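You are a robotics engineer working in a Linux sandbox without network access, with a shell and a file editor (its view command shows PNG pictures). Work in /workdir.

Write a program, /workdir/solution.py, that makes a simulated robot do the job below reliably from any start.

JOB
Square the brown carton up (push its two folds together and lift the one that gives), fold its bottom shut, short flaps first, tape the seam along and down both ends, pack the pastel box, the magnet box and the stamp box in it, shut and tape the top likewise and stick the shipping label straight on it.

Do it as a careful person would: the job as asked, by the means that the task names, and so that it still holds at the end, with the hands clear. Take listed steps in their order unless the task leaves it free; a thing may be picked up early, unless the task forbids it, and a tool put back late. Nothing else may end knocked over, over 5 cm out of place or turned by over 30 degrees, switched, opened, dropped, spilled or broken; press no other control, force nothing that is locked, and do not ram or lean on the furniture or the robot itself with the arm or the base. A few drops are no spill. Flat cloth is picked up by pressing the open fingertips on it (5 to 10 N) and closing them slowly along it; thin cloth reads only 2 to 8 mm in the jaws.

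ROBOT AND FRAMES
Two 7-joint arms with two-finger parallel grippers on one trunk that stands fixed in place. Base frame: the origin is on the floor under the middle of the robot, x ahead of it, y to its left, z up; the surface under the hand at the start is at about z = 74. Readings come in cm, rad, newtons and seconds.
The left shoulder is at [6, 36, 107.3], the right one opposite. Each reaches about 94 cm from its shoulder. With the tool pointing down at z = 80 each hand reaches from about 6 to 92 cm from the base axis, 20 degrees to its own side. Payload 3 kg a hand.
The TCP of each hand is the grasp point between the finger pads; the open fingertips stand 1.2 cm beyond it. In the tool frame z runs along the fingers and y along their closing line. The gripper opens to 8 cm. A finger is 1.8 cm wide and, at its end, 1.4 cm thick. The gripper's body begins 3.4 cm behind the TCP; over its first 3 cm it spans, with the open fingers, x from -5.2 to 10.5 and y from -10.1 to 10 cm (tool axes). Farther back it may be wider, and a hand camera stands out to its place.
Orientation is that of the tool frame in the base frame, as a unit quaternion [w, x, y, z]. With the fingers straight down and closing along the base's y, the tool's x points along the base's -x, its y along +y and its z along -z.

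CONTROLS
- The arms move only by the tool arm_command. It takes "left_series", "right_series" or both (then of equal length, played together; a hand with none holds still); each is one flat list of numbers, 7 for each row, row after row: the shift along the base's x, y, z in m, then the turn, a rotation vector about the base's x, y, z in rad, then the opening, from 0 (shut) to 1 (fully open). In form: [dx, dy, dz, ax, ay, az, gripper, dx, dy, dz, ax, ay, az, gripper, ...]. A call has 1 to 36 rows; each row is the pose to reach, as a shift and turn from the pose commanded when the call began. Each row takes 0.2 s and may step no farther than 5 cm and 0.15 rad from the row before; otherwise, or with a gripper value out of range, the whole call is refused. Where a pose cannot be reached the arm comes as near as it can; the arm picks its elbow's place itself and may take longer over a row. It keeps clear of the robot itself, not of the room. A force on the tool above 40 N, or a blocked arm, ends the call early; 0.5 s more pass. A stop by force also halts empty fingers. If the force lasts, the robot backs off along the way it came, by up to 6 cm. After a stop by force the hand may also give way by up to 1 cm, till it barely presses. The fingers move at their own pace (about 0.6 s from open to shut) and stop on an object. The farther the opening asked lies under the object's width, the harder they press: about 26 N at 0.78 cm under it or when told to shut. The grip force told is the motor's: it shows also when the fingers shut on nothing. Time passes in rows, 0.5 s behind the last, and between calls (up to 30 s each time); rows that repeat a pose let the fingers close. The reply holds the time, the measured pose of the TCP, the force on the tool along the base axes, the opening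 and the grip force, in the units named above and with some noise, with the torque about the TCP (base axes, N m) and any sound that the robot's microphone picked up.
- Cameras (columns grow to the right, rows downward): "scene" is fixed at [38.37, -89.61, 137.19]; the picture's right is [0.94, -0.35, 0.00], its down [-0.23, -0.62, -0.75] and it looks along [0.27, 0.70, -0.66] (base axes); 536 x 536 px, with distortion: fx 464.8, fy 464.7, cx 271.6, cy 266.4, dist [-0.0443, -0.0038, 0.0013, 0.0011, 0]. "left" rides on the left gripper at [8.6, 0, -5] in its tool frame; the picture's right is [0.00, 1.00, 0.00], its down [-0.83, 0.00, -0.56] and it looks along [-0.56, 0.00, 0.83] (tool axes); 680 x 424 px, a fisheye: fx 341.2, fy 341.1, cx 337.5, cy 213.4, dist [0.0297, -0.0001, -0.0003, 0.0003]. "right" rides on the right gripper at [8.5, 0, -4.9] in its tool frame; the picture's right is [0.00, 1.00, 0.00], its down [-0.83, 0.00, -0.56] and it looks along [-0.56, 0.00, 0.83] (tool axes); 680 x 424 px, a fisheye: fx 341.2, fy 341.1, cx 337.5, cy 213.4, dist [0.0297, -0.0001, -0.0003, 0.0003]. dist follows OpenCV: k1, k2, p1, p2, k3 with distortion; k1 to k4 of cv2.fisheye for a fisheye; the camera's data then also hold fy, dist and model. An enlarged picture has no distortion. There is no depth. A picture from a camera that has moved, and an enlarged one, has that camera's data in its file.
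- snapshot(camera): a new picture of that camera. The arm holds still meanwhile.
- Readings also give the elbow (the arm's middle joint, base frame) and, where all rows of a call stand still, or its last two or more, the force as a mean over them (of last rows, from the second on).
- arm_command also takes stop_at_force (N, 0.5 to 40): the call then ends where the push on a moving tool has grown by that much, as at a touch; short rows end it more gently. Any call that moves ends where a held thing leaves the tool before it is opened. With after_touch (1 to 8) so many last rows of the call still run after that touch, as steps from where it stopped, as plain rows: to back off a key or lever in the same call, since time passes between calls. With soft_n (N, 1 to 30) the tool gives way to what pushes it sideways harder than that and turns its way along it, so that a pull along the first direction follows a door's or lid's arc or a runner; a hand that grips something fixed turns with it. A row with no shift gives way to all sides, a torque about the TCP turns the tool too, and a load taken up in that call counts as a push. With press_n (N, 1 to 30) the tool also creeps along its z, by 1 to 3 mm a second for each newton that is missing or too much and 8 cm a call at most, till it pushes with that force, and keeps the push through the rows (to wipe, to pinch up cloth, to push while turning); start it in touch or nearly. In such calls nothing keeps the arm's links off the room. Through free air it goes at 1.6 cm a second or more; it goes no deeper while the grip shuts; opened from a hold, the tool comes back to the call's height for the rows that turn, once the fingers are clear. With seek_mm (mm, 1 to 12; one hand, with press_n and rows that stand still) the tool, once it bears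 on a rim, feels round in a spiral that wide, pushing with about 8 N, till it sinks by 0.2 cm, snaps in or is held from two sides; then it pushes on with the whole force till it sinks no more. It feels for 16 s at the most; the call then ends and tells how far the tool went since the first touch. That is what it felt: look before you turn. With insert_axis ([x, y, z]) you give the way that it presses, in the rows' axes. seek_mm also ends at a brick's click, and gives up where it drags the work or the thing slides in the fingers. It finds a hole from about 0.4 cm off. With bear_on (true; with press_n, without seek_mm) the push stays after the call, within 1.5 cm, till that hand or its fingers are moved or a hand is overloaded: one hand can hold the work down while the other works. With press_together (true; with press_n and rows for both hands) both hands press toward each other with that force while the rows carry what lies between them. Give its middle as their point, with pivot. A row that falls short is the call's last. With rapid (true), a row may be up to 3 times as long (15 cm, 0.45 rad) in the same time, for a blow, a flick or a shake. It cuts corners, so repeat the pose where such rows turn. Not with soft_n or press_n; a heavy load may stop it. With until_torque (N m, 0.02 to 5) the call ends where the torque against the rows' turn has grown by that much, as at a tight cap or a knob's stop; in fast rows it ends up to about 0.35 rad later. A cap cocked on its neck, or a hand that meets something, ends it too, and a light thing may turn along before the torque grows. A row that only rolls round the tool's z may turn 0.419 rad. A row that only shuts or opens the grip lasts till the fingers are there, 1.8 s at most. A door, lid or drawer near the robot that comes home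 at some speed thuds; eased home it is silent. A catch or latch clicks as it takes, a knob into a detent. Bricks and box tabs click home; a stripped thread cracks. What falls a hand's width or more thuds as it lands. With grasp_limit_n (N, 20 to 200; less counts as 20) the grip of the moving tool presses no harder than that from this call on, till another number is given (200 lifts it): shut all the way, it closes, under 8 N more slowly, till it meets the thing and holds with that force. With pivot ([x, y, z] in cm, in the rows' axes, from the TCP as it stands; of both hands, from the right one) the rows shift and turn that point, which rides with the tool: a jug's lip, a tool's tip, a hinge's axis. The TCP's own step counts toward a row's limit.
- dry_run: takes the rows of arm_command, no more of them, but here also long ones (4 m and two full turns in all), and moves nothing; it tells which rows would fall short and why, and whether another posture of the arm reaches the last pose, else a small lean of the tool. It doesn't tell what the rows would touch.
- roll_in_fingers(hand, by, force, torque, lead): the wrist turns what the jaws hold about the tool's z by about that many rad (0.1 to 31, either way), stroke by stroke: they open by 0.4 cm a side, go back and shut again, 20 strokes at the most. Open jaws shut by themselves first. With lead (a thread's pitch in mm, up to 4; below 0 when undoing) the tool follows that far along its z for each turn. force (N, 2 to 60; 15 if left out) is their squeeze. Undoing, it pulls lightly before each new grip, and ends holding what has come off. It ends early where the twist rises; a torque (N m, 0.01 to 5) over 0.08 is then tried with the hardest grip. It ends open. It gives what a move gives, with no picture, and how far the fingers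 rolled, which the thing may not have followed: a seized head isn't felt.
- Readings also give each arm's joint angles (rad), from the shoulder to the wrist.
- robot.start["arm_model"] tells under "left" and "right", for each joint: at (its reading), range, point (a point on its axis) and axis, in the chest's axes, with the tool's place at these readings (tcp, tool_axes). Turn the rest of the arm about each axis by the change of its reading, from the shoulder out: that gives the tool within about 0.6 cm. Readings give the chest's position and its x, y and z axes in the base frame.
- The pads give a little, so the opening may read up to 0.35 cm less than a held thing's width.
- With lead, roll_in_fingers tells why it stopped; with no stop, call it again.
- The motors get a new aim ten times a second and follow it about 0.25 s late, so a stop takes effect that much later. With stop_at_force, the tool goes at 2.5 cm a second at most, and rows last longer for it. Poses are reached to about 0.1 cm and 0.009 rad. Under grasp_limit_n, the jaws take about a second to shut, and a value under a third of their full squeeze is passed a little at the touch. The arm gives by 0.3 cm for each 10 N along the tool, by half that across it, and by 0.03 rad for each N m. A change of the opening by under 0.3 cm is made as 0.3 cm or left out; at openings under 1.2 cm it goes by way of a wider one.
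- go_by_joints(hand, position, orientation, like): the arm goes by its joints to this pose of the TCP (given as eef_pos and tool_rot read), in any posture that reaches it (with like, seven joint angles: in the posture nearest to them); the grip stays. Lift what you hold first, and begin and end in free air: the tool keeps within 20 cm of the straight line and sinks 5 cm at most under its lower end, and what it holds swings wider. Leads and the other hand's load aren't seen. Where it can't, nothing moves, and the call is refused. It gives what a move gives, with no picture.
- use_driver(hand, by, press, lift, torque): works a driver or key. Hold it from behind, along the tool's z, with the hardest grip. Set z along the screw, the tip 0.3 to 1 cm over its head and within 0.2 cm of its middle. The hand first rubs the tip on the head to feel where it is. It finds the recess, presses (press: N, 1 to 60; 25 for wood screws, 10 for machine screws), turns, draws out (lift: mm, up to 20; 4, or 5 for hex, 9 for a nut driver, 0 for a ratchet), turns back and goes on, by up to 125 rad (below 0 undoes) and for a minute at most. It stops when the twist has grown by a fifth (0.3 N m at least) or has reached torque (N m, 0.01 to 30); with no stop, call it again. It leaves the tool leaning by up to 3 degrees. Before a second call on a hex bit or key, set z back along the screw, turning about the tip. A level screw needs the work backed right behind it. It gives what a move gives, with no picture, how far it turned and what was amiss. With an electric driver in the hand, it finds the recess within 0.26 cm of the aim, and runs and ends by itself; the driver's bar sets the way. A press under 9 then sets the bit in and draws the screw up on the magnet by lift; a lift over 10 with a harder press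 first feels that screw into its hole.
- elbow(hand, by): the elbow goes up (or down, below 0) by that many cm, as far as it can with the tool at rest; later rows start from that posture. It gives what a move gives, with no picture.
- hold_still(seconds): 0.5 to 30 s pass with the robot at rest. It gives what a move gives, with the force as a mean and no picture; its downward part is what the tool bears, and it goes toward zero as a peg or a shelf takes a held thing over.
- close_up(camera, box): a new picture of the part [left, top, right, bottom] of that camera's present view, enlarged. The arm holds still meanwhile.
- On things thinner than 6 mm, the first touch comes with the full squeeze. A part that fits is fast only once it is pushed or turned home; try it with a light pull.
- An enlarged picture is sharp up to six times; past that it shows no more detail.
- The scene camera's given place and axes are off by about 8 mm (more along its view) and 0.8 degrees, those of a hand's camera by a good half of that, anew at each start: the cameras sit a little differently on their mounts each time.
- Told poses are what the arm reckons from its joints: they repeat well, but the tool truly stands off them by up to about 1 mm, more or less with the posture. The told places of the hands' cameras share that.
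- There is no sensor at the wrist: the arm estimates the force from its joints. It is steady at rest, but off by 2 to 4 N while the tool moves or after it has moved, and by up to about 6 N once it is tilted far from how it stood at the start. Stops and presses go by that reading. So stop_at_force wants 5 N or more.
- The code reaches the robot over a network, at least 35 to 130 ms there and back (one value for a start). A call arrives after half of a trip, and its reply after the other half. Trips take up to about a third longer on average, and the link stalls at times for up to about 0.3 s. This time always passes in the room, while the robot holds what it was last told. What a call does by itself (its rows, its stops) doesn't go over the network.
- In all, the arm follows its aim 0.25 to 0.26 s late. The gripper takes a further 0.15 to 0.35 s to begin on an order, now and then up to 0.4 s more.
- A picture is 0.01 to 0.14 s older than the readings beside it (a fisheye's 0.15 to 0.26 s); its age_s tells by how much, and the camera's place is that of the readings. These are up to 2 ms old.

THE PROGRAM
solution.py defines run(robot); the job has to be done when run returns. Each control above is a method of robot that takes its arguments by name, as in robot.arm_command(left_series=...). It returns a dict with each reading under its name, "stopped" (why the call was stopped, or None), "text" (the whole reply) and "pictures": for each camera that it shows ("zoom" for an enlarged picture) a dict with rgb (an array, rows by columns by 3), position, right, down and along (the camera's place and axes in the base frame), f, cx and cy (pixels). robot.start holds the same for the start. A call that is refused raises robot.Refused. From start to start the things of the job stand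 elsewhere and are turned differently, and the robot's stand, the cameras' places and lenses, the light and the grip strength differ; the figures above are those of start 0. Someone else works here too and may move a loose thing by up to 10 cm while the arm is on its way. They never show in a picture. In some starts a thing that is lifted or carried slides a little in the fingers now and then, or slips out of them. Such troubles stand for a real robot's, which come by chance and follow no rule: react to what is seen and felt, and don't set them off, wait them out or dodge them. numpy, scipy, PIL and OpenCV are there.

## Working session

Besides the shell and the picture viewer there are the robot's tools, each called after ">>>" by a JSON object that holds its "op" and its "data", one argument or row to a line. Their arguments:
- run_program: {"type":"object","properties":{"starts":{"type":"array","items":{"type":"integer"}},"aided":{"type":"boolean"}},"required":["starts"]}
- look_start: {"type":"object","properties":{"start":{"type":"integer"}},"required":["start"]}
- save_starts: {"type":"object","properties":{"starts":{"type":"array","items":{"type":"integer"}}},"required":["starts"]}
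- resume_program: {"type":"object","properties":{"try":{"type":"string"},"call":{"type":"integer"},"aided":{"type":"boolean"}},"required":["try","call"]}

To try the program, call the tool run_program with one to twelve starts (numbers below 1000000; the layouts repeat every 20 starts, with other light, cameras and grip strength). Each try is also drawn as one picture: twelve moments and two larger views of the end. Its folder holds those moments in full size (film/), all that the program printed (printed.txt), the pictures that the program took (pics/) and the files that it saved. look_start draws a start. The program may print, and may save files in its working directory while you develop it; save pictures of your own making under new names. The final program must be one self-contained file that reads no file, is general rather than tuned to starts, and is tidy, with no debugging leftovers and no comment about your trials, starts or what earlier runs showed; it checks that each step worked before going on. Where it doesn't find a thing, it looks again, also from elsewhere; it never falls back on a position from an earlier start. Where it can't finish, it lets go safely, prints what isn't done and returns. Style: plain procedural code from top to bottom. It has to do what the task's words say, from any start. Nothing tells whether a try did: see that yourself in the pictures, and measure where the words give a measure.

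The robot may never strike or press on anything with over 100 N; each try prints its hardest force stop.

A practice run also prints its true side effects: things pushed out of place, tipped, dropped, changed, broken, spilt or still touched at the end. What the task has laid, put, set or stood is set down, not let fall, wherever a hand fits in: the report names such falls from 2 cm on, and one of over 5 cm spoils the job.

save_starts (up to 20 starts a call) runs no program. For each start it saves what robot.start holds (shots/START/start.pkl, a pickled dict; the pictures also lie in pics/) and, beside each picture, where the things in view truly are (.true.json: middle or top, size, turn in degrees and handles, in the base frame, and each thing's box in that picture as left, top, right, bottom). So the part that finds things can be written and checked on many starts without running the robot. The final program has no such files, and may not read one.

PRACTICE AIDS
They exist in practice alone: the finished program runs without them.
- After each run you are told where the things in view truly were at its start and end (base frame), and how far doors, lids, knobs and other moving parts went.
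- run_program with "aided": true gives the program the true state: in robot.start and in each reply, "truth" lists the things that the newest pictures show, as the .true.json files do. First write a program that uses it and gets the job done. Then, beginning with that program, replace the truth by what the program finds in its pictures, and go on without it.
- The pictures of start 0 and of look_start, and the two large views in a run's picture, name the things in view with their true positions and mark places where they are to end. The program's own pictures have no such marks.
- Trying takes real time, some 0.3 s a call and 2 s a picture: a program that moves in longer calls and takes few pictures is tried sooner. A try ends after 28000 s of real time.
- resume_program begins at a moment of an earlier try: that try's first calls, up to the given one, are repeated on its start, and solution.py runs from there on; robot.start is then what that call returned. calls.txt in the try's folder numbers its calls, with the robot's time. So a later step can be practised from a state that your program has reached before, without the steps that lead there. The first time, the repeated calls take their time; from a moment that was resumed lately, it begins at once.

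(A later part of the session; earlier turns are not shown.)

>>> {"op": "run_program", "data": {
  "starts": [207,200,205,210,216,202,208,211,203,206,201,218],
  "aided": true
}}

```text
start 207: the program ran to its end; ended at 806 s after 487 calls; force stops 0; side effects: none; picture: runs/095_start207/film.png
truly, at the start (base frame, cm): brown carton middle [57.2, -17.6, 74.2], turned -83.0 degrees; pastel box middle [62.3, -0.2, 75.3], turned -12.0 degrees; brown carton inside top [52.7, -18.1, 81.8], turned -83.0 degrees; magnet box middle [58.0, 22.9, 75.6], turned 68.0 degrees; stamp box middle [50.0, 12.1, 75.8], turned -159.0 degrees; shipping label middle [73.7, 6.8, 81.5], turned -95.0 degrees; brown carton back bottom flap middle [50.2, -33.5, 75.1], turned to 0.0 degrees (shut 90.0, open 0.0); brown carton back wall middle [59.0, -32.4, 75.1], turned to 178.0 degrees (shut 90.0, open 0.0); brown carton front bottom flap middle [48.3, -18.6, 74.2], turned to 0.0 degrees (shut 90.0, open 0.0); label feeder middle [76.3, 6.5, 77.7], turned -95.0 degrees; brown carton left bottom flap middle [48.3, -15.1, 74.8], turned to 0.0 degrees (shut 90.0, open 0.0); brown carton back top flap middle [67.8, -31.3, 75.1], turned to 0.0 degrees (shut 90.0, open 0.0); brown carton left wall middle [56.7, -14.1, 74.8], turned to 2.0 degrees (shut 90.0, open 0.0); brown carton front top flap middle [66.0, -16.5, 74.2], turned to 0.0 degrees (shut 90.0, open 0.0); brown carton left top flap middle [65.1, -13.0, 74.8], turned to 0.0 degrees (shut 90.0, open 0.0); red tape gun middle [62.9, -55.6, 76.9], turned 10.0 degrees
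truly, at the end (base frame, cm): brown carton middle [49.6, -14.8, 79.2], turned 59.0 degrees; pastel box middle [62.6, 7.4, 75.3], turned -11.0 degrees; brown carton inside top [56.1, -18.8, 74.8], turned 59.0 degrees; magnet box middle [58.0, 22.9, 75.6], turned 68.0 degrees; stamp box middle [50.0, 12.1, 75.8], turned -159.0 degrees; shipping label middle [73.7, 6.8, 81.5], turned -95.0 degrees; brown carton left top flap middle [49.9, -29.2, 87.6], turned to -16.2 degrees (shut 90.0, open 0.0); brown carton right top flap middle [62.5, -8.2, 87.6], turned to -16.4 degrees (shut 90.0, open 0.0); brown carton front top flap middle [46.5, -13.0, 85.6], turned to -69.4 degrees (shut 90.0, open 0.0); brown carton back top flap middle [65.9, -24.4, 85.6], turned to -69.5 degrees (shut 90.0, open 0.0); brown carton left wall middle [50.4, -28.3, 79.2], turned to 89.1 degrees (shut 90.0, open 0.0); brown carton right wall middle [62.0, -9.1, 79.2], turned to 89.1 degrees (shut 90.0, open 0.0)
truly, parts that move: brown carton back bottom flap turns from 90 (shut) to 0 (open) degrees: 0 at the start, -1.9 to 90.7 on the way, 90.3 at the end; brown carton back wall turns from 90 (shut) to 0 (open) degrees: 178 at the start, 71 to 178 on the way, 90.9 at the end; brown carton front bottom flap turns from 90 (shut) to 0 (open) degrees: 0 at the start, -0.1 to 90.6 on the way, 90.5 at the end; brown carton left bottom flap turns from 90 (shut) to 0 (open) degrees: 0 at the start, -1.5 to 160.6 on the way, 93.2 at the end; brown carton back top flap turns from 90 (shut) to 0 (open) degrees: 0 at the start, -124.2 to 3.3 on the way, -69.5 at the end; brown carton left wall turns from 90 (shut) to 0 (open) degrees: 2 at the start, 2 to 109 on the way, 89.1 at the end; brown carton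 front top flap turns from 90 (shut) to 0 (open) degrees: 0 at the start, -124 to 3.5 on the way, -69.4 at the end; brown carton left top flap turns from 90 (shut) to 0 (open) degrees: 0 at the start, -36.8 to 0 on the way, -16.2 at the end
FAILED at call 487 pack <run_path>.Failed: the pastel box could not be packed raise Failed('the %s could not be packed' % name)

start 200: the program ran to its end; ended at 868 s after 534 calls; force stops 0; side effects: none; picture: runs/095_start200/film.png
truly, at the start (base frame, cm): brown carton middle [61.0, -26.5, 74.2], turned -90.0 degrees; pastel box middle [48.6, -7.0, 75.3], turned 79.0 degrees; brown carton inside top [56.5, -26.5, 81.8], turned -90.0 degrees; magnet box middle [56.2, 10.5, 75.6], turned -86.0 degrees; stamp box middle [58.4, -8.4, 75.8], turned 36.0 degrees; shipping label middle [72.0, 2.5, 81.5], turned -90.0 degrees; brown carton back bottom flap middle [52.1, -41.5, 75.1], turned to 0.0 degrees (shut 90.0, open 0.0); brown carton right bottom flap middle [52.5, -45.0, 74.4], turned to -0.0 degrees (shut 90.0, open 0.0); brown carton back wall middle [61.0, -41.5, 75.1], turned to 178.0 degrees (shut 90.0, open 0.0); brown carton right wall middle [61.0, -45.0, 74.4], turned to 2.0 degrees (shut 90.0, open 0.0); brown carton front bottom flap middle [52.1, -26.5, 74.2], turned to 0.0 degrees (shut 90.0, open 0.0); brown carton left bottom flap middle [52.5, -23.0, 74.8], turned to 0.0 degrees (shut 90.0, open 0.0); brown carton left wall middle [61.0, -23.0, 74.8], turned to 2.0 degrees (shut 90.0, open 0.0); brown carton back top flap middle [69.9, -41.5, 75.1], turned to 0.0 degrees (shut 90.0, open 0.0); brown carton front top flap middle [69.9, -26.5, 74.2], turned to 0.0 degrees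 (shut 90.0, open 0.0); brown carton left top flap middle [69.5, -23.0, 74.8], turned to 0.0 degrees (shut 90.0, open 0.0)
truly, at the end (base frame, cm): brown carton middle [50.9, -26.3, 79.2], turned 62.0 degrees; stamp box middle [58.3, -30.2, 82.0], turned -28.0 degrees; shipping label middle [72.0, 2.5, 81.5], turned -90.0 degrees; brown carton back top flap middle [62.7, -32.3, 87.4], turned to 34.7 degrees (shut 90.0, open 0.0); brown carton front top flap middle [52.6, -27.2, 87.6], turned to 29.7 degrees (shut 90.0, open 0.0); brown carton back wall middle [64.6, -33.3, 79.2], turned to 91.0 degrees (shut 90.0, open 0.0); brown carton right top flap middle [61.2, -23.3, 83.6], turned to 94.2 degrees (shut 90.0, open 0.0); brown carton left top flap middle [54.2, -36.3, 83.5], turned to 96.9 degrees (shut 90.0, open 0.0); carton leaflet middle [95.9, -34.0, 87.3], turned -90.0 degrees; brown carton left wall middle [52.5, -39.7, 79.2], turned to 89.0 degrees (shut 90.0, open 0.0); brown carton right wall middle [63.0, -19.9, 79.2], turned to 89.0 degrees (shut 90.0, open 0.0); red tape gun middle [63.6, -65.7, 76.9], turned 10.0 degrees
truly, parts that move: brown carton back bottom flap turns from 90 (shut) to 0 (open) degrees: 0 at the start, -1.9 to 90.7 on the way, 90.1 at the end; brown carton right bottom flap turns from 90 (shut) to 0 (open) degrees: -0 at the start, -1.1 to 163.7 on the way, 93.7 at the end; brown carton back wall turns from 90 (shut) to 0 (open) degrees: 178 at the start, 70.9 to 178 on the way, 91 at the end; brown carton right wall turns from 90 (shut) to 0 (open) degrees: 2 at the start, 2 to 109.1 on the way, 89 at the end; brown carton front bottom flap turns from 90 (shut) to 0 (open) degrees: 0 at the start, -0.1 to 90.7 on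 the way, 90.3 at the end; brown carton left bottom flap turns from 90 (shut) to 0 (open) degrees: 0 at the start, -1 to 159.1 on the way, 91.4 at the end; brown carton left wall turns from 90 (shut) to 0 (open) degrees: 2 at the start, 2 to 109.1 on the way, 89 at the end; brown carton back top flap turns from 90 (shut) to 0 (open) degrees: 0 at the start, -123.1 to 88.1 on the way, 34.7 at the end
FAILED at call 529 tape_top>seal>slide_carton>approach>hover <run_path>.Failed: the hands did not get over their work raise Failed('the hands did not get over their work')

start 205: the program ran to its end; ended at 1019 s after 632 calls; force stops 0; side effects: none; picture: runs/095_start205/film.png
truly, at the start (base frame, cm): brown carton middle [44.4, -17.1, 74.2], turned -86.0 degrees; pastel box middle [47.3, 29.1, 75.3], turned -138.0 degrees; brown carton inside top [39.9, -17.4, 81.8], turned -86.0 degrees; magnet box middle [33.0, 13.7, 75.6], turned 149.0 degrees; stamp box middle [47.8, 6.9, 75.8], turned 152.0 degrees; shipping label middle [60.6, 16.5, 81.5], turned -102.0 degrees; carton leaflet middle [83.0, -24.9, 87.3], turned -88.0 degrees; brown carton back top flap middle [54.3, -31.5, 75.1], turned to 0.0 degrees (shut 90.0, open 0.0); brown carton front top flap middle [53.3, -16.5, 74.2], turned to 0.0 degrees (shut 90.0, open 0.0); label feeder middle [63.1, 15.9, 77.7], turned -102.0 degrees; brown carton left top flap middle [52.6, -13.0, 74.8], turned to 0.0 degrees (shut 90.0, open 0.0); brown carton back wall middle [45.4, -32.1, 75.1], turned to 178.0 degrees (shut 90.0, open 0.0); brown carton right wall middle [45.7, -35.6, 74.4], turned to 2.0 degrees (shut 90.0, open 0.0); brown carton left wall middle [44.1, -13.6, 74.8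], turned to 2.0 degrees (shut 90.0, open 0.0); red tape gun middle [47.9, -50.6, 76.9], turned 10.0 degrees; brown carton back bottom flap middle [36.6, -32.7, 75.1], turned to 0.0 degrees (shut 90.0, open 0.0)
truly, at the end (base frame, cm): brown carton middle [56.2, -15.2, 79.2], turned 0.0 degrees; shipping label middle [56.3, -19.7, 84.5], turned -89.0 degrees; brown carton front top flap middle [56.2, -19.0, 84.3], turned to 90.5 degrees (shut 90.0, open 0.0); brown carton back top flap middle [56.6, -26.7, 84.3], turned to 90.2 degrees (shut 90.0, open 0.0); brown carton back wall middle [56.6, -30.5, 79.2], turned to 91.5 degrees (shut 90.0, open 0.0); red tape gun middle [47.8, -50.5, 76.9], turned 10.0 degrees; brown carton left top flap middle [49.0, -22.8, 83.5], turned to 96.2 degrees (shut 90.0, open 0.0); brown carton right top flap middle [63.8, -22.9, 83.7], turned to 93.6 degrees (shut 90.0, open 0.0); brown carton left wall middle [45.2, -22.9, 79.2], turned to 88.5 degrees (shut 90.0, open 0.0); label feeder middle [63.2, 15.9, 77.7], turned -102.0 degrees; brown carton right wall middle [67.6, -22.8, 79.2], turned to 88.5 degrees (shut 90.0, open 0.0); carton leaflet middle [83.0, -24.9, 87.3], turned -88.0 degrees
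truly, parts that move: brown carton back top flap turns from 90 (shut) to 0 (open) degrees: 0 at the start, -122.4 to 90.5 on the way, 90.2 at the end; brown carton front top flap turns from 90 (shut) to 0 (open) degrees: 0 at the start, -124.8 to 90.6 on the way, 90.5 at the end; brown carton left top flap turns from 90 (shut) to 0 (open) degrees: 0 at the start, -36.3 to 162.5 on the way, 96.2 at the end; brown carton back wall turns from 90 (shut) to 0 (open) degrees: 178 at the start, 71.4 to 178 on the way, 91.5 at the end; brown carton right wall turns from 90 (shut) to 0 (open) degrees: 2 at the start, 2 to 108.6 on the way, 88.5 at the end; brown carton left wall turns from 90 (shut) to 0 (open) degrees: 2 at the start, 2 to 108.6 on the way, 88.5 at the end; brown carton back bottom flap turns from 90 (shut) to 0 (open) degrees: 0 at the start, -2 to 90.6 on the way, 90 at the end; brown carton left bottom flap turns from 90 (shut) to 0 (open) degrees: 0 at the start, -1.3 to 159.5 on the way, 91.2 at the end
== end at call 632 t=1019

start 210: the program ran to its end; ended at 1154 s after 707 calls; force stops 0; side effects: none; picture: runs/095_start210/film.png
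truly, at the start (base frame, cm): brown carton middle [58.3, -29.0, 74.2], turned -91.0 degrees; pastel box middle [49.4, 5.3, 75.3], turned 70.0 degrees; brown carton inside top [53.8, -28.9, 81.8], turned -91.0 degrees; magnet box middle [69.8, -8.0, 75.6], turned -27.0 degrees; stamp box middle [51.1, -11.0, 75.8], turned -20.0 degrees; shipping label middle [64.3, 4.0, 81.5], turned -84.0 degrees; brown carton back bottom flap middle [49.2, -43.9, 75.1], turned to 0.0 degrees (shut 90.0, open 0.0); brown carton back wall middle [58.1, -44.0, 75.1], turned to 178.0 degrees (shut 90.0, open 0.0); brown carton back top flap middle [67.0, -44.1, 75.1], turned to 0.0 degrees (shut 90.0, open 0.0); label feeder middle [66.9, 4.2, 77.7], turned -84.0 degrees; brown carton front bottom flap middle [49.4, -28.9, 74.2], turned to 0.0 degrees (shut 90.0, open 0.0); brown carton left bottom flap middle [49.8, -25.4, 74.8], turned to 0.0 degrees (shut 90.0, open 0.0); brown carton left wall middle [58.3, -25.5, 74.8], turned to 2.0 degrees (shut 90.0, open 0.0); red tape gun middle [57.9, -65.6, 76.9], turned 10.0 degrees; brown carton front top flap middle [67.2, -29.1, 74.2], turned to 0.0 degrees (shut 90.0, open 0.0); brown carton left top flap middle [66.8, -25.5, 74.8], turned to 0.0 degrees (shut 90.0, open 0.0)
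truly, at the end (base frame, cm): brown carton middle [52.6, -18.2, 79.2], turned 0.0 degrees; shipping label middle [52.5, -22.7, 84.5], turned -90.0 degrees; brown carton front top flap middle [52.6, -22.0, 84.3], turned to 90.6 degrees (shut 90.0, open 0.0); brown carton back top flap middle [52.9, -29.7, 84.3], turned to 90.3 degrees (shut 90.0, open 0.0); brown carton back wall middle [52.9, -33.5, 79.2], turned to 91.2 degrees (shut 90.0, open 0.0); brown carton left top flap middle [45.3, -25.8, 83.5], turned to 96.1 degrees (shut 90.0, open 0.0); brown carton right top flap middle [60.1, -25.9, 83.6], turned to 94.9 degrees (shut 90.0, open 0.0); label feeder middle [66.8, 4.2, 77.7], turned -84.0 degrees; brown carton left wall middle [41.6, -25.9, 79.2], turned to 88.9 degrees (shut 90.0, open 0.0); red tape gun middle [58.1, -65.7, 76.9], turned 10.0 degrees; brown carton right wall middle [63.9, -25.8, 79.2], turned to 88.9 degrees (shut 90.0, open 0.0)
truly, parts that move: brown carton back bottom flap turns from 90 (shut) to 0 (open) degrees: 0 at the start, -2 to 90.7 on the way, 90 at the end; brown carton back wall turns from 90 (shut) to 0 (open) degrees: 178 at the start, 71.3 to 178 on the way, 91.2 at the end; brown carton back top flap turns from 90 (shut) to 0 (open) degrees: 0 at the start, -122.9 to 90.6 on the way, 90.3 at the end; brown carton front bottom flap turns from 90 (shut) to 0 (open) degrees: 0 at the start, -0.1 to 90.6 on the way, 90 at the end; brown carton left bottom flap turns from 90 (shut) to 0 (open) degrees: 0 at the start, -0.7 to 160.6 on the way, 92.1 at the end; brown carton left wall turns from 90 (shut) to 0 (open) degrees: 2 at the start, 2 to 108.7 on the way, 88.9 at the end; brown carton front top flap turns from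 90 (shut) to 0 (open) degrees: 0 at the start, -124.8 to 90.6 on the way, 90.6 at the end; brown carton left top flap turns from 90 (shut) to 0 (open) degrees: 0 at the start, -36.5 to 161.8 on the way, 96.1 at the end
== end at call 707 t=1154

start 216: the program ran to its end; ended at 1168 s after 704 calls; force stops 0; side effects: none; picture: runs/095_start216/film.png
truly, at the start (base frame, cm): brown carton middle [42.2, -21.8, 74.2], turned -7.0 degrees; pastel box middle [36.4, 0.9, 75.3], turned -51.0 degrees; brown carton inside top [41.6, -26.3, 81.8], turned -7.0 degrees; magnet box middle [47.5, 17.6, 75.6], turned 38.0 degrees; stamp box middle [50.7, 4.5, 75.8], turned -24.0 degrees; shipping label middle [60.1, 10.9, 81.5], turned -96.0 degrees; label feeder middle [62.7, 10.7, 77.7], turned -96.0 degrees; red tape gun middle [47.9, -55.6, 76.9], turned 10.0 degrees; brown carton back bottom flap middle [56.0, -32.5, 75.1], turned to 0.0 degrees (shut 90.0, open 0.0); brown carton right bottom flap middle [59.5, -32.5, 74.4], turned to -0.0 degrees (shut 90.0, open 0.0); carton leaflet middle [77.9, -30.8, 87.3], turned -95.0 degrees; brown carton front bottom flap middle [41.1, -30.6, 74.2], turned to 0.0 degrees (shut 90.0, open 0.0); brown carton back wall middle [57.1, -23.7, 75.1], turned to 178.0 degrees (shut 90.0, open 0.0); brown carton front top flap middle [43.3, -13.0, 74.2], turned to 0.0 degrees (shut 90.0, open 0.0); brown carton left top flap middle [39.8, -13.0, 74.8], turned to 0.0 degrees (shut 90.0, open 0.0); brown carton left bottom flap middle [37.7, -29.8, 74.8], turned to 0.0 degrees (shut 90.0, open 0.0)
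truly, at the end (base frame, cm): brown carton middle [51.5, -16.1, 79.2], turned 1.0 degrees; shipping label middle [51.6, -20.5, 84.5], turned -89.0 degrees; brown carton front top flap middle [51.6, -19.9, 84.3], turned to 90.6 degrees (shut 90.0, open 0.0); brown carton back top flap middle [51.8, -27.6, 84.3], turned to 90.4 degrees (shut 90.0, open 0.0); brown carton back wall middle [51.8, -31.4, 79.2], turned to 90.7 degrees (shut 90.0, open 0.0); brown carton left top flap middle [44.3, -23.8, 83.5], turned to 95.6 degrees (shut 90.0, open 0.0); red tape gun middle [48.1, -55.7, 76.9], turned 11.0 degrees; brown carton right top flap middle [59.1, -23.7, 83.5], turned to 95.9 degrees (shut 90.0, open 0.0); label feeder middle [62.7, 10.7, 77.7], turned -96.0 degrees; brown carton left wall middle [40.5, -23.9, 79.2], turned to 89.3 degrees (shut 90.0, open 0.0); brown carton right wall middle [62.9, -23.7, 79.2], turned to 89.3 degrees (shut 90.0, open 0.0); carton leaflet middle [77.9, -30.8, 87.3], turned -95.0 degrees
truly, parts that move: brown carton back bottom flap turns from 90 (shut) to 0 (open) degrees: 0 at the start, -2 to 90.7 on the way, 90 at the end; brown carton right bottom flap turns from 90 (shut) to 0 (open) degrees: -0 at the start, -1 to 162.1 on the way, 92.8 at the end; brown carton front bottom flap turns from 90 (shut) to 0 (open) degrees: 0 at the start, 0 to 90.6 on the way, 90 at the end; brown carton back wall turns from 90 (shut) to 0 (open) degrees: 178 at the start, 71 to 178 on the way, 90.7 at the end; brown carton front top flap turns from 90 (shut) to 0 (open) degrees: 0 at the start, -124.2 to 90.7 on the way, 90.6 at the end; brown carton left top flap turns from 90 (shut) to 0 (open) degrees: 0 at the start, -36 to 160.1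 on the way, 95.6 at the end; brown carton left bottom flap turns from 90 (shut) to 0 (open) degrees: 0 at the start, -1 to 158.9 on the way, 91.1 at the end; brown carton left wall turns from 90 (shut) to 0 (open) degrees: 2 at the start, 2 to 109 on the way, 89.3 at the end
== end at call 704 t=1168

start 202: the program ran to its end; ended at 1300 s after 779 calls; force stops 0; side effects: none; picture: runs/095_start202/film.png
truly, at the start (base frame, cm): brown carton middle [66.5, -19.9, 74.2], turned -98.0 degrees; pastel box middle [56.4, 0.9, 75.3], turned -178.0 degrees; brown carton inside top [62.1, -19.2, 81.8], turned -98.0 degrees; magnet box middle [54.5, 11.5, 75.6], turned 116.0 degrees; stamp box middle [80.7, -0.2, 75.8], turned 51.0 degrees; shipping label middle [78.7, 15.3, 81.5], turned -106.0 degrees; brown carton back bottom flap middle [55.5, -33.4, 75.1], turned to 0.0 degrees (shut 90.0, open 0.0); brown carton right bottom flap middle [55.4, -36.9, 74.4], turned to -0.0 degrees (shut 90.0, open 0.0); brown carton back wall middle [64.3, -34.7, 75.1], turned to 178.0 degrees (shut 90.0, open 0.0); brown carton front bottom flap middle [57.8, -18.6, 74.2], turned to 0.0 degrees (shut 90.0, open 0.0); brown carton right wall middle [63.8, -38.2, 74.4], turned to 2.0 degrees (shut 90.0, open 0.0); brown carton left bottom flap middle [58.7, -15.1, 74.8], turned to 0.0 degrees (shut 90.0, open 0.0); label feeder middle [81.2, 14.6, 77.7], turned -106.0 degrees; brown carton left wall middle [67.1, -16.4, 74.8], turned to 2.0 degrees (shut 90.0, open 0.0); brown carton back top flap middle [73.1, -36.0, 75.1], turned to 0.0 degrees (shut 90.0, open 0.0); brown carton right top flap middle [72.2, -39.4, 74.4], turned to -0.0 degrees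 (shut 90.0, open 0.0)
truly, at the end (base frame, cm): brown carton middle [55.3, -18.1, 79.2], turned 56.0 degrees; pastel box middle [62.1, -22.5, 75.6], turned -33.0 degrees; magnet box middle [62.1, -22.6, 78.5], turned -33.0 degrees; stamp box middle [77.4, 0.0, 75.8], turned 52.0 degrees; shipping label middle [78.7, 15.3, 81.5], turned -106.0 degrees; brown carton left top flap middle [54.9, -32.4, 87.6], turned to -16.6 degrees (shut 90.0, open 0.0); brown carton front top flap middle [52.4, -16.1, 85.6], turned to -69.7 degrees (shut 90.0, open 0.0); brown carton right top flap middle [68.7, -12.1, 87.6], turned to -15.9 degrees (shut 90.0, open 0.0); brown carton left wall middle [55.5, -31.5, 79.2], turned to 87.9 degrees (shut 90.0, open 0.0); brown carton back top flap middle [71.2, -28.4, 85.8], turned to -67.7 degrees (shut 90.0, open 0.0)
truly, parts that move: brown carton back bottom flap turns from 90 (shut) to 0 (open) degrees: 0 at the start, -1.9 to 90.5 on the way, 90 at the end; brown carton right bottom flap turns from 90 (shut) to 0 (open) degrees: -0 at the start, -0.3 to 162.4 on the way, 92.6 at the end; brown carton back wall turns from 90 (shut) to 0 (open) degrees: 178 at the start, 71.1 to 178 on the way, 92.1 at the end; brown carton front bottom flap turns from 90 (shut) to 0 (open) degrees: 0 at the start, -0.1 to 90.5 on the way, 90 at the end; brown carton right wall turns from 90 (shut) to 0 (open) degrees: 2 at the start, 2 to 108.9 on the way, 87.9 at the end; brown carton left bottom flap turns from 90 (shut) to 0 (open) degrees: 0 at the start, -1.5 to 159.5 on the way, 91.1 at the end; brown carton left wall turns from 90 (shut) to 0 (open) degrees: 2 at the start, 2 to 108.9 on the way, 87.9 at the end; brown carton back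 top flap turns from 90 (shut) to 0 (open) degrees: 0 at the start, -121.7 to 3.5 on the way, -67.7 at the end
FAILED at call 779 pack <run_path>.Failed: the stamp box could not be packed raise Failed('the %s could not be packed' % name)

start 208: the program ran to its end; ended at 1053 s after 658 calls; force stops 0; side effects: none; picture: runs/095_start208/film.png
truly, at the start (base frame, cm): brown carton middle [66.4, -23.8, 74.2], turned -80.0 degrees; pastel box middle [49.0, -0.8, 75.3], turned -114.0 degrees; brown carton inside top [62.0, -24.5, 81.8], turned -80.0 degrees; magnet box middle [82.3, -2.8, 75.6], turned -77.0 degrees; stamp box middle [66.1, -5.0, 75.8], turned -25.0 degrees; shipping label middle [68.6, 13.4, 81.5], turned -100.0 degrees; brown carton back bottom flap middle [60.2, -40.1, 75.1], turned to 0.0 degrees (shut 90.0, open 0.0); brown carton front bottom flap middle [57.6, -25.3, 74.2], turned to 0.0 degrees (shut 90.0, open 0.0); brown carton left bottom flap middle [57.4, -21.8, 74.8], turned to 0.0 degrees (shut 90.0, open 0.0); label feeder middle [71.1, 13.0, 77.7], turned -100.0 degrees; brown carton right bottom flap middle [61.2, -43.5, 74.4], turned to -0.0 degrees (shut 90.0, open 0.0); brown carton back wall middle [69.0, -38.5, 75.1], turned to 178.0 degrees (shut 90.0, open 0.0); brown carton left wall middle [65.7, -20.3, 74.8], turned to 2.0 degrees (shut 90.0, open 0.0); red tape gun middle [62.9, -60.6, 76.9], turned 10.0 degrees; brown carton left top flap middle [74.1, -18.8, 74.8], turned to 0.0 degrees (shut 90.0, open 0.0); brown carton back top flap middle [77.7, -37.0, 75.1], turned to 0.0 degrees (shut 90.0, open 0.0)
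truly, at the end (base frame, cm): brown carton middle [56.0, -17.1, 79.2], turned 0.0 degrees; shipping label middle [55.9, -21.7, 84.5], turned -90.0 degrees; brown carton front top flap middle [56.0, -20.9, 84.3], turned to 90.7 degrees (shut 90.0, open 0.0); brown carton back top flap middle [56.3, -28.7, 84.3], turned to 90.4 degrees (shut 90.0, open 0.0); brown carton back wall middle [56.3, -32.5, 79.2], turned to 90.8 degrees (shut 90.0, open 0.0); brown carton left top flap middle [48.8, -24.8, 83.4], turned to 97.6 degrees (shut 90.0, open 0.0); brown carton right top flap middle [63.5, -24.8, 83.6], turned to 94.5 degrees (shut 90.0, open 0.0); brown carton left wall middle [45.0, -24.9, 79.2], turned to 89.2 degrees (shut 90.0, open 0.0); red tape gun middle [63.3, -60.8, 76.9], turned 10.0 degrees; brown carton right wall middle [67.3, -24.8, 79.2], turned to 89.2 degrees (shut 90.0, open 0.0); label feeder middle [71.1, 13.0, 77.7], turned -100.0 degrees
truly, parts that move: brown carton back bottom flap turns from 90 (shut) to 0 (open) degrees: 0 at the start, -1.9 to 90.7 on the way, 90 at the end; brown carton front bottom flap turns from 90 (shut) to 0 (open) degrees: 0 at the start, -0.1 to 90.6 on the way, 90 at the end; brown carton left bottom flap turns from 90 (shut) to 0 (open) degrees: 0 at the start, 0 to 157.9 on the way, 90.5 at the end; brown carton right bottom flap turns from 90 (shut) to 0 (open) degrees: -0 at the start, -0.9 to 163.2 on the way, 93.3 at the end; brown carton back wall turns from 90 (shut) to 0 (open) degrees: 178 at the start, 71.4 to 178 on the way, 90.8 at the end; brown carton left wall turns from 90 (shut) to 0 (open) degrees: 2 at the start, 2 to 108.6 on the way, 89.2 at the end; brown carton left top flap turns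 from 90 (shut) to 0 (open) degrees: 0 at the start, -36.2 to 164.5 on the way, 97.6 at the end; brown carton back top flap turns from 90 (shut) to 0 (open) degrees: 0 at the start, -122.2 to 90.6 on the way, 90.4 at the end
== end at call 656 t=1053

start 211: the program ran to its end; ended at 908 s after 527 calls; force stops 3, the hardest at 56 N; side effects: parcel stamp was dropped, not set down; stamp box was let fall 15 cm into its place; picture: runs/095_start211/film.png
truly, at the start (base frame, cm): brown carton middle [44.5, -14.1, 74.2], turned -85.0 degrees; pastel box middle [34.7, 15.0, 75.3], turned -73.0 degrees; brown carton inside top [40.0, -14.5, 81.8], turned -85.0 degrees; magnet box middle [44.2, 8.7, 75.6], turned -115.0 degrees; stamp box middle [67.4, 9.9, 75.8], turned 20.0 degrees; shipping label middle [54.9, 23.4, 81.5], turned -70.0 degrees; carton leaflet middle [76.4, -29.4, 87.3], turned -87.0 degrees; label feeder middle [57.3, 24.3, 77.7], turned -70.0 degrees; brown carton back top flap middle [54.6, -28.3, 75.1], turned to 0.0 degrees (shut 90.0, open 0.0); brown carton right top flap middle [54.5, -31.8, 74.4], turned to -0.0 degrees (shut 90.0, open 0.0); brown carton front top flap middle [53.3, -13.4, 74.2], turned to 0.0 degrees (shut 90.0, open 0.0); brown carton back wall middle [45.7, -29.0, 75.1], turned to 178.0 degrees (shut 90.0, open 0.0); brown carton left top flap middle [52.7, -9.9, 74.8], turned to 0.0 degrees (shut 90.0, open 0.0); brown carton right wall middle [46.0, -32.6, 74.4], turned to 2.0 degrees (shut 90.0, open 0.0); brown carton left wall middle [44.2, -10.6, 74.8], turned to 2.0 degrees (shut 90.0, open 0.0); brown carton back bottom flap middle [36.9, -29.8, 75.1], turned to 0.0 degrees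 (shut 90.0, open 0.0)
truly, at the end (base frame, cm): brown carton middle [40.5, -10.2, 79.2], turned 51.0 degrees; magnet box middle [47.1, -15.3, 78.6], turned 143.0 degrees; stamp box middle [50.6, -10.2, 76.5], turned 142.0 degrees; shipping label middle [54.9, 23.4, 81.5], turned -70.0 degrees; brown carton front top flap middle [40.9, -10.5, 88.1], turned to 7.4 degrees (shut 90.0, open 0.0); brown carton back top flap middle [53.7, -20.2, 88.0], turned to -16.9 degrees (shut 90.0, open 0.0); brown carton right top flap middle [51.4, -9.2, 84.5], turned to 81.0 degrees (shut 90.0, open 0.0); brown carton left top flap middle [41.9, -20.5, 83.2], turned to 101.2 degrees (shut 90.0, open 0.0); brown carton left wall middle [39.6, -23.5, 79.2], turned to 87.7 degrees (shut 90.0, open 0.0); brown carton right wall middle [53.7, -6.2, 79.2], turned to 87.7 degrees (shut 90.0, open 0.0); red tape gun middle [48.0, -50.6, 76.9], turned 11.0 degrees; brown carton back wall middle [52.8, -19.5, 79.2], turned to 92.3 degrees (shut 90.0, open 0.0); brown carton right bottom flap middle [51.4, -9.2, 74.6], turned to 89.8 degrees (shut 90.0, open 0.0); brown carton left bottom flap middle [41.9, -20.5, 74.7], turned to 91.7 degrees (shut 90.0, open 0.0); label feeder middle [57.3, 24.3, 77.7], turned -70.0 degrees; brown carton front bottom flap middle [43.5, -12.6, 74.2], turned to 90.1 degrees (shut 90.0, open 0.0)
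truly, parts that move: brown carton back top flap turns from 90 (shut) to 0 (open) degrees: 0 at the start, -124.2 to 4.4 on the way, -16.9 at the end; brown carton right top flap turns from 90 (shut) to 0 (open) degrees: -0 at the start, -36.1 to 136.6 on the way, 81 at the end; brown carton front top flap turns from 90 (shut) to 0 (open) degrees: 0 at the start, -125.2 to 33.5 on the way, 7.4 at the end; brown carton back wall turns from 90 (shut) to 0 (open) degrees: 178 at the start, 71.1 to 178 on the way, 92.3 at the end; brown carton left top flap turns from 90 (shut) to 0 (open) degrees: 0 at the start, -36.7 to 170.3 on the way, 101.2 at the end; brown carton right wall turns from 90 (shut) to 0 (open) degrees: 2 at the start, 2 to 108.9 on the way, 87.7 at the end; brown carton left wall turns from 90 (shut) to 0 (open) degrees: 2 at the start, 2 to 108.9 on the way, 87.7 at the end; brown carton back bottom flap turns from 90 (shut) to 0 (open) degrees: 0 at the start, -2 to 90.5 on the way, 90 at the end
FAILED at call 527 fold_top <run_path>.Failed: the long flaps did not stay folded raise Failed('the long flaps did not stay folded')

start 203: the program ran to its end; ended at 1202 s after 738 calls; force stops 0; side effects: none; picture: runs/095_start203/film.png
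truly, at the start (base frame, cm): brown carton middle [46.0, -14.9, 74.2], turned -78.0 degrees; pastel box middle [57.1, 16.8, 75.3], turned 81.0 degrees; brown carton inside top [41.6, -15.8, 81.8], turned -78.0 degrees; magnet box middle [59.1, 1.0, 75.6], turned 179.0 degrees; stamp box middle [70.8, -4.2, 75.8], turned 145.0 degrees; shipping label middle [69.0, 11.2, 81.5], turned -93.0 degrees; brown carton back wall middle [49.2, -29.5, 75.1], turned to 178.0 degrees (shut 90.0, open 0.0); brown carton back bottom flap middle [40.5, -31.4, 75.1], turned to 0.0 degrees (shut 90.0, open 0.0); brown carton right wall middle [49.9, -33.0, 74.4], turned to 2.0 degrees (shut 90.0, open 0.0); label feeder middle [71.6, 11.0, 77.7], turned -93.0 degrees; brown carton right bottom flap middle [41.6, -34.8, 74.4], turned to -0.0 degrees (shut 90.0, open 0.0); brown carton back top flap middle [57.9, -27.6, 75.1], turned to 0.0 degrees (shut 90.0, open 0.0); brown carton right top flap middle [58.2, -31.1, 74.4], turned to -0.0 degrees (shut 90.0, open 0.0); brown carton front bottom flap middle [37.3, -16.8, 74.2], turned to 0.0 degrees (shut 90.0, open 0.0); brown carton left wall middle [45.2, -11.5, 74.8], turned to 2.0 degrees (shut 90.0, open 0.0); brown carton left bottom flap middle [36.9, -13.3, 74.8], turned to 0.0 degrees (shut 90.0, open 0.0)
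truly, at the end (base frame, cm): brown carton middle [55.9, -15.7, 79.2], turned 0.0 degrees; shipping label middle [56.0, -20.4, 84.5], turned -89.0 degrees; brown carton front top flap middle [56.0, -19.5, 84.3], turned to 90.5 degrees (shut 90.0, open 0.0); brown carton back top flap middle [56.4, -27.3, 84.3], turned to 90.2 degrees (shut 90.0, open 0.0); brown carton back wall middle [56.4, -31.1, 79.2], turned to 91.6 degrees (shut 90.0, open 0.0); brown carton left top flap middle [48.8, -23.3, 83.5], turned to 95.8 degrees (shut 90.0, open 0.0); red tape gun middle [53.1, -55.5, 76.9], turned 10.0 degrees; brown carton right top flap middle [63.6, -23.5, 83.7], turned to 93.4 degrees (shut 90.0, open 0.0); brown carton left wall middle [45.0, -23.4, 79.2], turned to 88.4 degrees (shut 90.0, open 0.0); label feeder middle [71.5, 11.0, 77.7], turned -93.0 degrees; brown carton right wall middle [67.4, -23.4, 79.2], turned to 88.4 degrees (shut 90.0, open 0.0); carton leaflet middle [84.3, -32.1, 87.3], turned -94.0 degrees
truly, parts that move: brown carton back wall turns from 90 (shut) to 0 (open) degrees: 178 at the start, 70.8 to 178 on the way, 91.6 at the end; brown carton back bottom flap turns from 90 (shut) to 0 (open) degrees: 0 at the start, -2 to 90.6 on the way, 90 at the end; brown carton right wall turns from 90 (shut) to 0 (open) degrees: 2 at the start, 2 to 109.2 on the way, 88.4 at the end; brown carton right bottom flap turns from 90 (shut) to 0 (open) degrees: -0 at the start, -0.7 to 162.3 on the way, 92.7 at the end; brown carton back top flap turns from 90 (shut) to 0 (open) degrees: 0 at the start, -122.1 to 90.5 on the way, 90.2 at the end; brown carton right top flap turns from 90 (shut) to 0 (open) degrees: -0 at the start, -35.3 to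 157.9 on the way, 93.4 at the end; brown carton front bottom flap turns from 90 (shut) to 0 (open) degrees: 0 at the start, 0 to 90.5 on the way, 90 at the end; brown carton left wall turns from 90 (shut) to 0 (open) degrees: 2 at the start, 2 to 109.2 on the way, 88.4 at the end
== end at call 738 t=1202

start 206: the program ran to its end; ended at 1085 s after 658 calls; force stops 0; side effects: none; picture: runs/095_start206/film.png
truly, at the start (base frame, cm): brown carton middle [45.4, -12.0, 74.2], turned -110.0 degrees; pastel box middle [35.2, 10.2, 75.3], turned -95.0 degrees; brown carton inside top [41.2, -10.5, 81.8], turned -110.0 degrees; magnet box middle [46.0, 6.9, 75.6], turned -137.0 degrees; stamp box middle [68.7, 3.5, 75.8], turned -47.0 degrees; shipping label middle [59.5, 16.8, 81.5], turned -89.0 degrees; carton leaflet middle [79.7, -33.1, 87.3], turned -96.0 degrees; brown carton back top flap middle [48.7, -29.1, 75.1], turned to 0.0 degrees (shut 90.0, open 0.0); red tape gun middle [47.9, -55.6, 76.9], turned 10.0 degrees; label feeder middle [62.1, 16.8, 77.7], turned -89.0 degrees; brown carton back wall middle [40.4, -26.1, 75.1], turned to 178.0 degrees (shut 90.0, open 0.0); brown carton front top flap middle [53.7, -15.0, 74.2], turned to 0.0 degrees (shut 90.0, open 0.0); brown carton left top flap middle [54.6, -11.5, 74.8], turned to 0.0 degrees (shut 90.0, open 0.0); brown carton left wall middle [46.6, -8.7, 74.8], turned to 2.0 degrees (shut 90.0, open 0.0); brown carton back bottom flap middle [32.0, -23.2, 75.1], turned to 0.0 degrees (shut 90.0, open 0.0); brown carton right bottom flap middle [31.2, -26.6, 74.4], turned to -0.0 degrees (shut 90.0, open 0.0)
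truly, at the end (base frame, cm): brown carton middle [54.7, -14.9, 79.2], turned 0.0 degrees; shipping label middle [54.6, -19.2, 84.5], turned -89.0 degrees; brown carton back top flap middle [54.9, -26.4, 84.3], turned to 90.4 degrees (shut 90.0, open 0.0); brown carton front top flap middle [54.7, -18.7, 84.3], turned to 90.5 degrees (shut 90.0, open 0.0); brown carton back wall middle [54.9, -30.3, 79.2], turned to 91.0 degrees (shut 90.0, open 0.0); brown carton left top flap middle [47.4, -22.5, 83.6], turned to 95.1 degrees (shut 90.0, open 0.0); red tape gun middle [48.5, -55.3, 76.9], turned 10.0 degrees; brown carton right top flap middle [62.2, -22.6, 83.5], turned to 96.1 degrees (shut 90.0, open 0.0); brown carton left wall middle [43.6, -22.6, 79.2], turned to 89.0 degrees (shut 90.0, open 0.0); label feeder middle [62.1, 16.8, 77.7], turned -89.0 degrees; brown carton front bottom flap middle [54.7, -18.7, 74.2], turned to 90.0 degrees (shut 90.0, open 0.0); brown carton right wall middle [66.0, -22.6, 79.2], turned to 89.0 degrees (shut 90.0, open 0.0); carton leaflet middle [79.7, -33.1, 87.3], turned -96.0 degrees
truly, parts that move: brown carton back top flap turns from 90 (shut) to 0 (open) degrees: 0 at the start, -122.3 to 90.7 on the way, 90.4 at the end; brown carton back wall turns from 90 (shut) to 0 (open) degrees: 178 at the start, 71.4 to 178 on the way, 91 at the end; brown carton front top flap turns from 90 (shut) to 0 (open) degrees: 0 at the start, -125.1 to 90.6 on the way, 90.5 at the end; brown carton left top flap turns from 90 (shut) to 0 (open) degrees: 0 at the start, -36 to 160.3 on the way, 95.1 at the end; brown carton left wall turns from 90 (shut) to 0 (open) degrees: 2 at the start, 2 to 108.6 on the way, 89 at the end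; brown carton back bottom flap turns from 90 (shut) to 0 (open) degrees: 0 at the start, -1.9 to 90.7 on the way, 90 at the end; brown carton right bottom flap turns from 90 (shut) to 0 (open) degrees: -0 at the start, -1.2 to 162.9 on the way, 93.1 at the end; brown carton left bottom flap turns from 90 (shut) to 0 (open) degrees: 0 at the start, -0.9 to 160.8 on the way, 92.2 at the end
== end at call 658 t=1085

start 201: the program ran to its end; ended at 1261 s after 756 calls; force stops 0; side effects: none; picture: runs/095_start201/film.png
truly, at the start (base frame, cm): brown carton middle [68.6, -13.9, 74.2], turned -77.0 degrees; pastel box middle [55.9, 23.7, 75.3], turned -50.0 degrees; brown carton inside top [64.2, -14.9, 81.8], turned -77.0 degrees; magnet box middle [55.1, 3.5, 75.6], turned 3.0 degrees; stamp box middle [64.9, 4.0, 75.8], turned -136.0 degrees; shipping label middle [71.9, 20.2, 81.5], turned -59.0 degrees; brown carton back bottom flap middle [63.3, -30.6, 75.1], turned to 0.0 degrees (shut 90.0, open 0.0); label feeder middle [74.1, 21.5, 77.7], turned -59.0 degrees; brown carton back wall middle [72.0, -28.5, 75.1], turned to 178.0 degrees (shut 90.0, open 0.0); brown carton front bottom flap middle [59.9, -16.0, 74.2], turned to 0.0 degrees (shut 90.0, open 0.0); brown carton left bottom flap middle [59.5, -12.4, 74.8], turned to 0.0 degrees (shut 90.0, open 0.0); brown carton left wall middle [67.8, -10.5, 74.8], turned to 2.0 degrees (shut 90.0, open 0.0); brown carton back top flap middle [80.6, -26.5, 75.1], turned to -0.0 degrees (shut 90.0, open 0.0); red tape gun middle [62.9, -50.6, 76.9], turned 10.0 degrees; brown carton front top flap middle [77.2, -11.9, 74.2], turned to 0.0 degrees (shut 90.0, open 0.0);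 brown carton left top flap middle [76.1, -8.6, 74.8], turned to 0.0 degrees (shut 90.0, open 0.0)
truly, at the end (base frame, cm): brown carton middle [57.1, -15.1, 79.2], turned 0.0 degrees; shipping label middle [57.0, -19.3, 84.5], turned -90.0 degrees; brown carton back top flap middle [57.4, -26.6, 84.3], turned to 90.4 degrees (shut 90.0, open 0.0); brown carton front top flap middle [57.1, -18.9, 84.3], turned to 90.5 degrees (shut 90.0, open 0.0); brown carton back wall middle [57.4, -30.4, 79.2], turned to 91.3 degrees (shut 90.0, open 0.0); brown carton left top flap middle [49.9, -22.7, 83.6], turned to 95.1 degrees (shut 90.0, open 0.0); red tape gun middle [62.9, -50.5, 76.9], turned 11.0 degrees; brown carton right top flap middle [64.6, -22.8, 83.5], turned to 95.6 degrees (shut 90.0, open 0.0); brown carton left wall middle [46.1, -22.8, 79.2], turned to 88.7 degrees (shut 90.0, open 0.0); brown carton right wall middle [68.4, -22.7, 79.2], turned to 88.7 degrees (shut 90.0, open 0.0); label feeder middle [74.1, 21.5, 77.7], turned -59.0 degrees
truly, parts that move: brown carton back bottom flap turns from 90 (shut) to 0 (open) degrees: 0 at the start, -2.1 to 90.6 on the way, 90 at the end; brown carton back wall turns from 90 (shut) to 0 (open) degrees: 178 at the start, 71.1 to 178 on the way, 91.3 at the end; brown carton front bottom flap turns from 90 (shut) to 0 (open) degrees: 0 at the start, 0 to 90.6 on the way, 90 at the end; brown carton left bottom flap turns from 90 (shut) to 0 (open) degrees: 0 at the start, -1.2 to 160.5 on the way, 91.9 at the end; brown carton left wall turns from 90 (shut) to 0 (open) degrees: 2 at the start, 2 to 108.9 on the way, 88.7 at the end; brown carton back top flap turns from 90 (shut) to 0 (open) degrees: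 -0 at the start, -124.5 to 90.6 on the way, 90.4 at the end; brown carton front top flap turns from 90 (shut) to 0 (open) degrees: 0 at the start, -123.9 to 90.6 on the way, 90.5 at the end; brown carton left top flap turns from 90 (shut) to 0 (open) degrees: 0 at the start, -37.3 to 160 on the way, 95.1 at the end
== end at call 756 t=1260

start 218: the program ran to its end; ended at 1008 s after 623 calls; force stops 0; side effects: none; picture: runs/095_start218/film.png
truly, at the start (base frame, cm): brown carton middle [51.7, -7.2, 74.2], turned -95.0 degrees; pastel box middle [47.6, 14.7, 75.3], turned -78.0 degrees; brown carton inside top [47.2, -6.8, 81.8], turned -95.0 degrees; magnet box middle [58.6, 22.7, 75.6], turned 5.0 degrees; stamp box middle [68.0, 6.3, 75.8], turned 104.0 degrees; shipping label middle [72.7, 21.8, 81.5], turned -55.0 degrees; brown carton back wall middle [50.4, -22.1, 75.1], turned to 178.0 degrees (shut 90.0, open 0.0); brown carton back top flap middle [59.3, -22.8, 75.1], turned to 0.0 degrees (shut 90.0, open 0.0); brown carton back bottom flap middle [41.6, -21.4, 75.1], turned to 0.0 degrees (shut 90.0, open 0.0); brown carton front top flap middle [60.5, -7.9, 74.2], turned to 0.0 degrees (shut 90.0, open 0.0); red tape gun middle [57.9, -45.6, 76.9], turned 10.0 degrees; brown carton left wall middle [51.9, -3.7, 74.8], turned to 2.0 degrees (shut 90.0, open 0.0); brown carton left top flap middle [60.4, -4.4, 74.8], turned to 0.0 degrees (shut 90.0, open 0.0); brown carton front bottom flap middle [42.8, -6.4, 74.2], turned to 0.0 degrees (shut 90.0, open 0.0); brown carton left bottom flap middle [43.5, -3.0, 74.8], turned to 0.0 degrees (shut 90.0, open 0.0); label feeder middle [74.8, 23.3, 77.7], turned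 -55.0 degrees
truly, at the end (base frame, cm): brown carton middle [56.6, -14.5, 79.2], turned 0.0 degrees; shipping label middle [56.7, -19.1, 84.5], turned -89.0 degrees; brown carton front top flap middle [56.6, -18.4, 84.3], turned to 90.5 degrees (shut 90.0, open 0.0); brown carton back top flap middle [57.1, -26.1, 84.3], turned to 90.3 degrees (shut 90.0, open 0.0); brown carton back wall middle [57.1, -29.9, 79.2], turned to 91.8 degrees (shut 90.0, open 0.0); red tape gun middle [57.8, -45.6, 76.9], turned 10.0 degrees; brown carton left top flap middle [49.5, -22.2, 83.6], turned to 94.7 degrees (shut 90.0, open 0.0); brown carton right top flap middle [64.2, -22.3, 83.6], turned to 94.8 degrees (shut 90.0, open 0.0); brown carton left wall middle [45.7, -22.3, 79.2], turned to 88.2 degrees (shut 90.0, open 0.0); brown carton right wall middle [68.0, -22.2, 79.2], turned to 88.2 degrees (shut 90.0, open 0.0)
truly, parts that move: brown carton back wall turns from 90 (shut) to 0 (open) degrees: 178 at the start, 70.8 to 178 on the way, 91.8 at the end; brown carton back top flap turns from 90 (shut) to 0 (open) degrees: 0 at the start, -122.9 to 90.6 on the way, 90.3 at the end; brown carton back bottom flap turns from 90 (shut) to 0 (open) degrees: 0 at the start, -1.9 to 90.5 on the way, 90 at the end; brown carton front top flap turns from 90 (shut) to 0 (open) degrees: 0 at the start, -124.5 to 90.5 on the way, 90.5 at the end; brown carton left wall turns from 90 (shut) to 0 (open) degrees: 2 at the start, 2 to 109.2 on the way, 88.2 at the end; brown carton left top flap turns from 90 (shut) to 0 (open) degrees: 0 at the start, -36.1 to 160.2 on the way, 94.7 at the end; brown carton front bottom flap turns from 90 (shut) to 0 (open) degrees: 0 at the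 start, 0 to 90.5 on the way, 90 at the end; brown carton left bottom flap turns from 90 (shut) to 0 (open) degrees: 0 at the start, -0.1 to 158.4 on the way, 90.5 at the end
== end at call 623 t=1008
```

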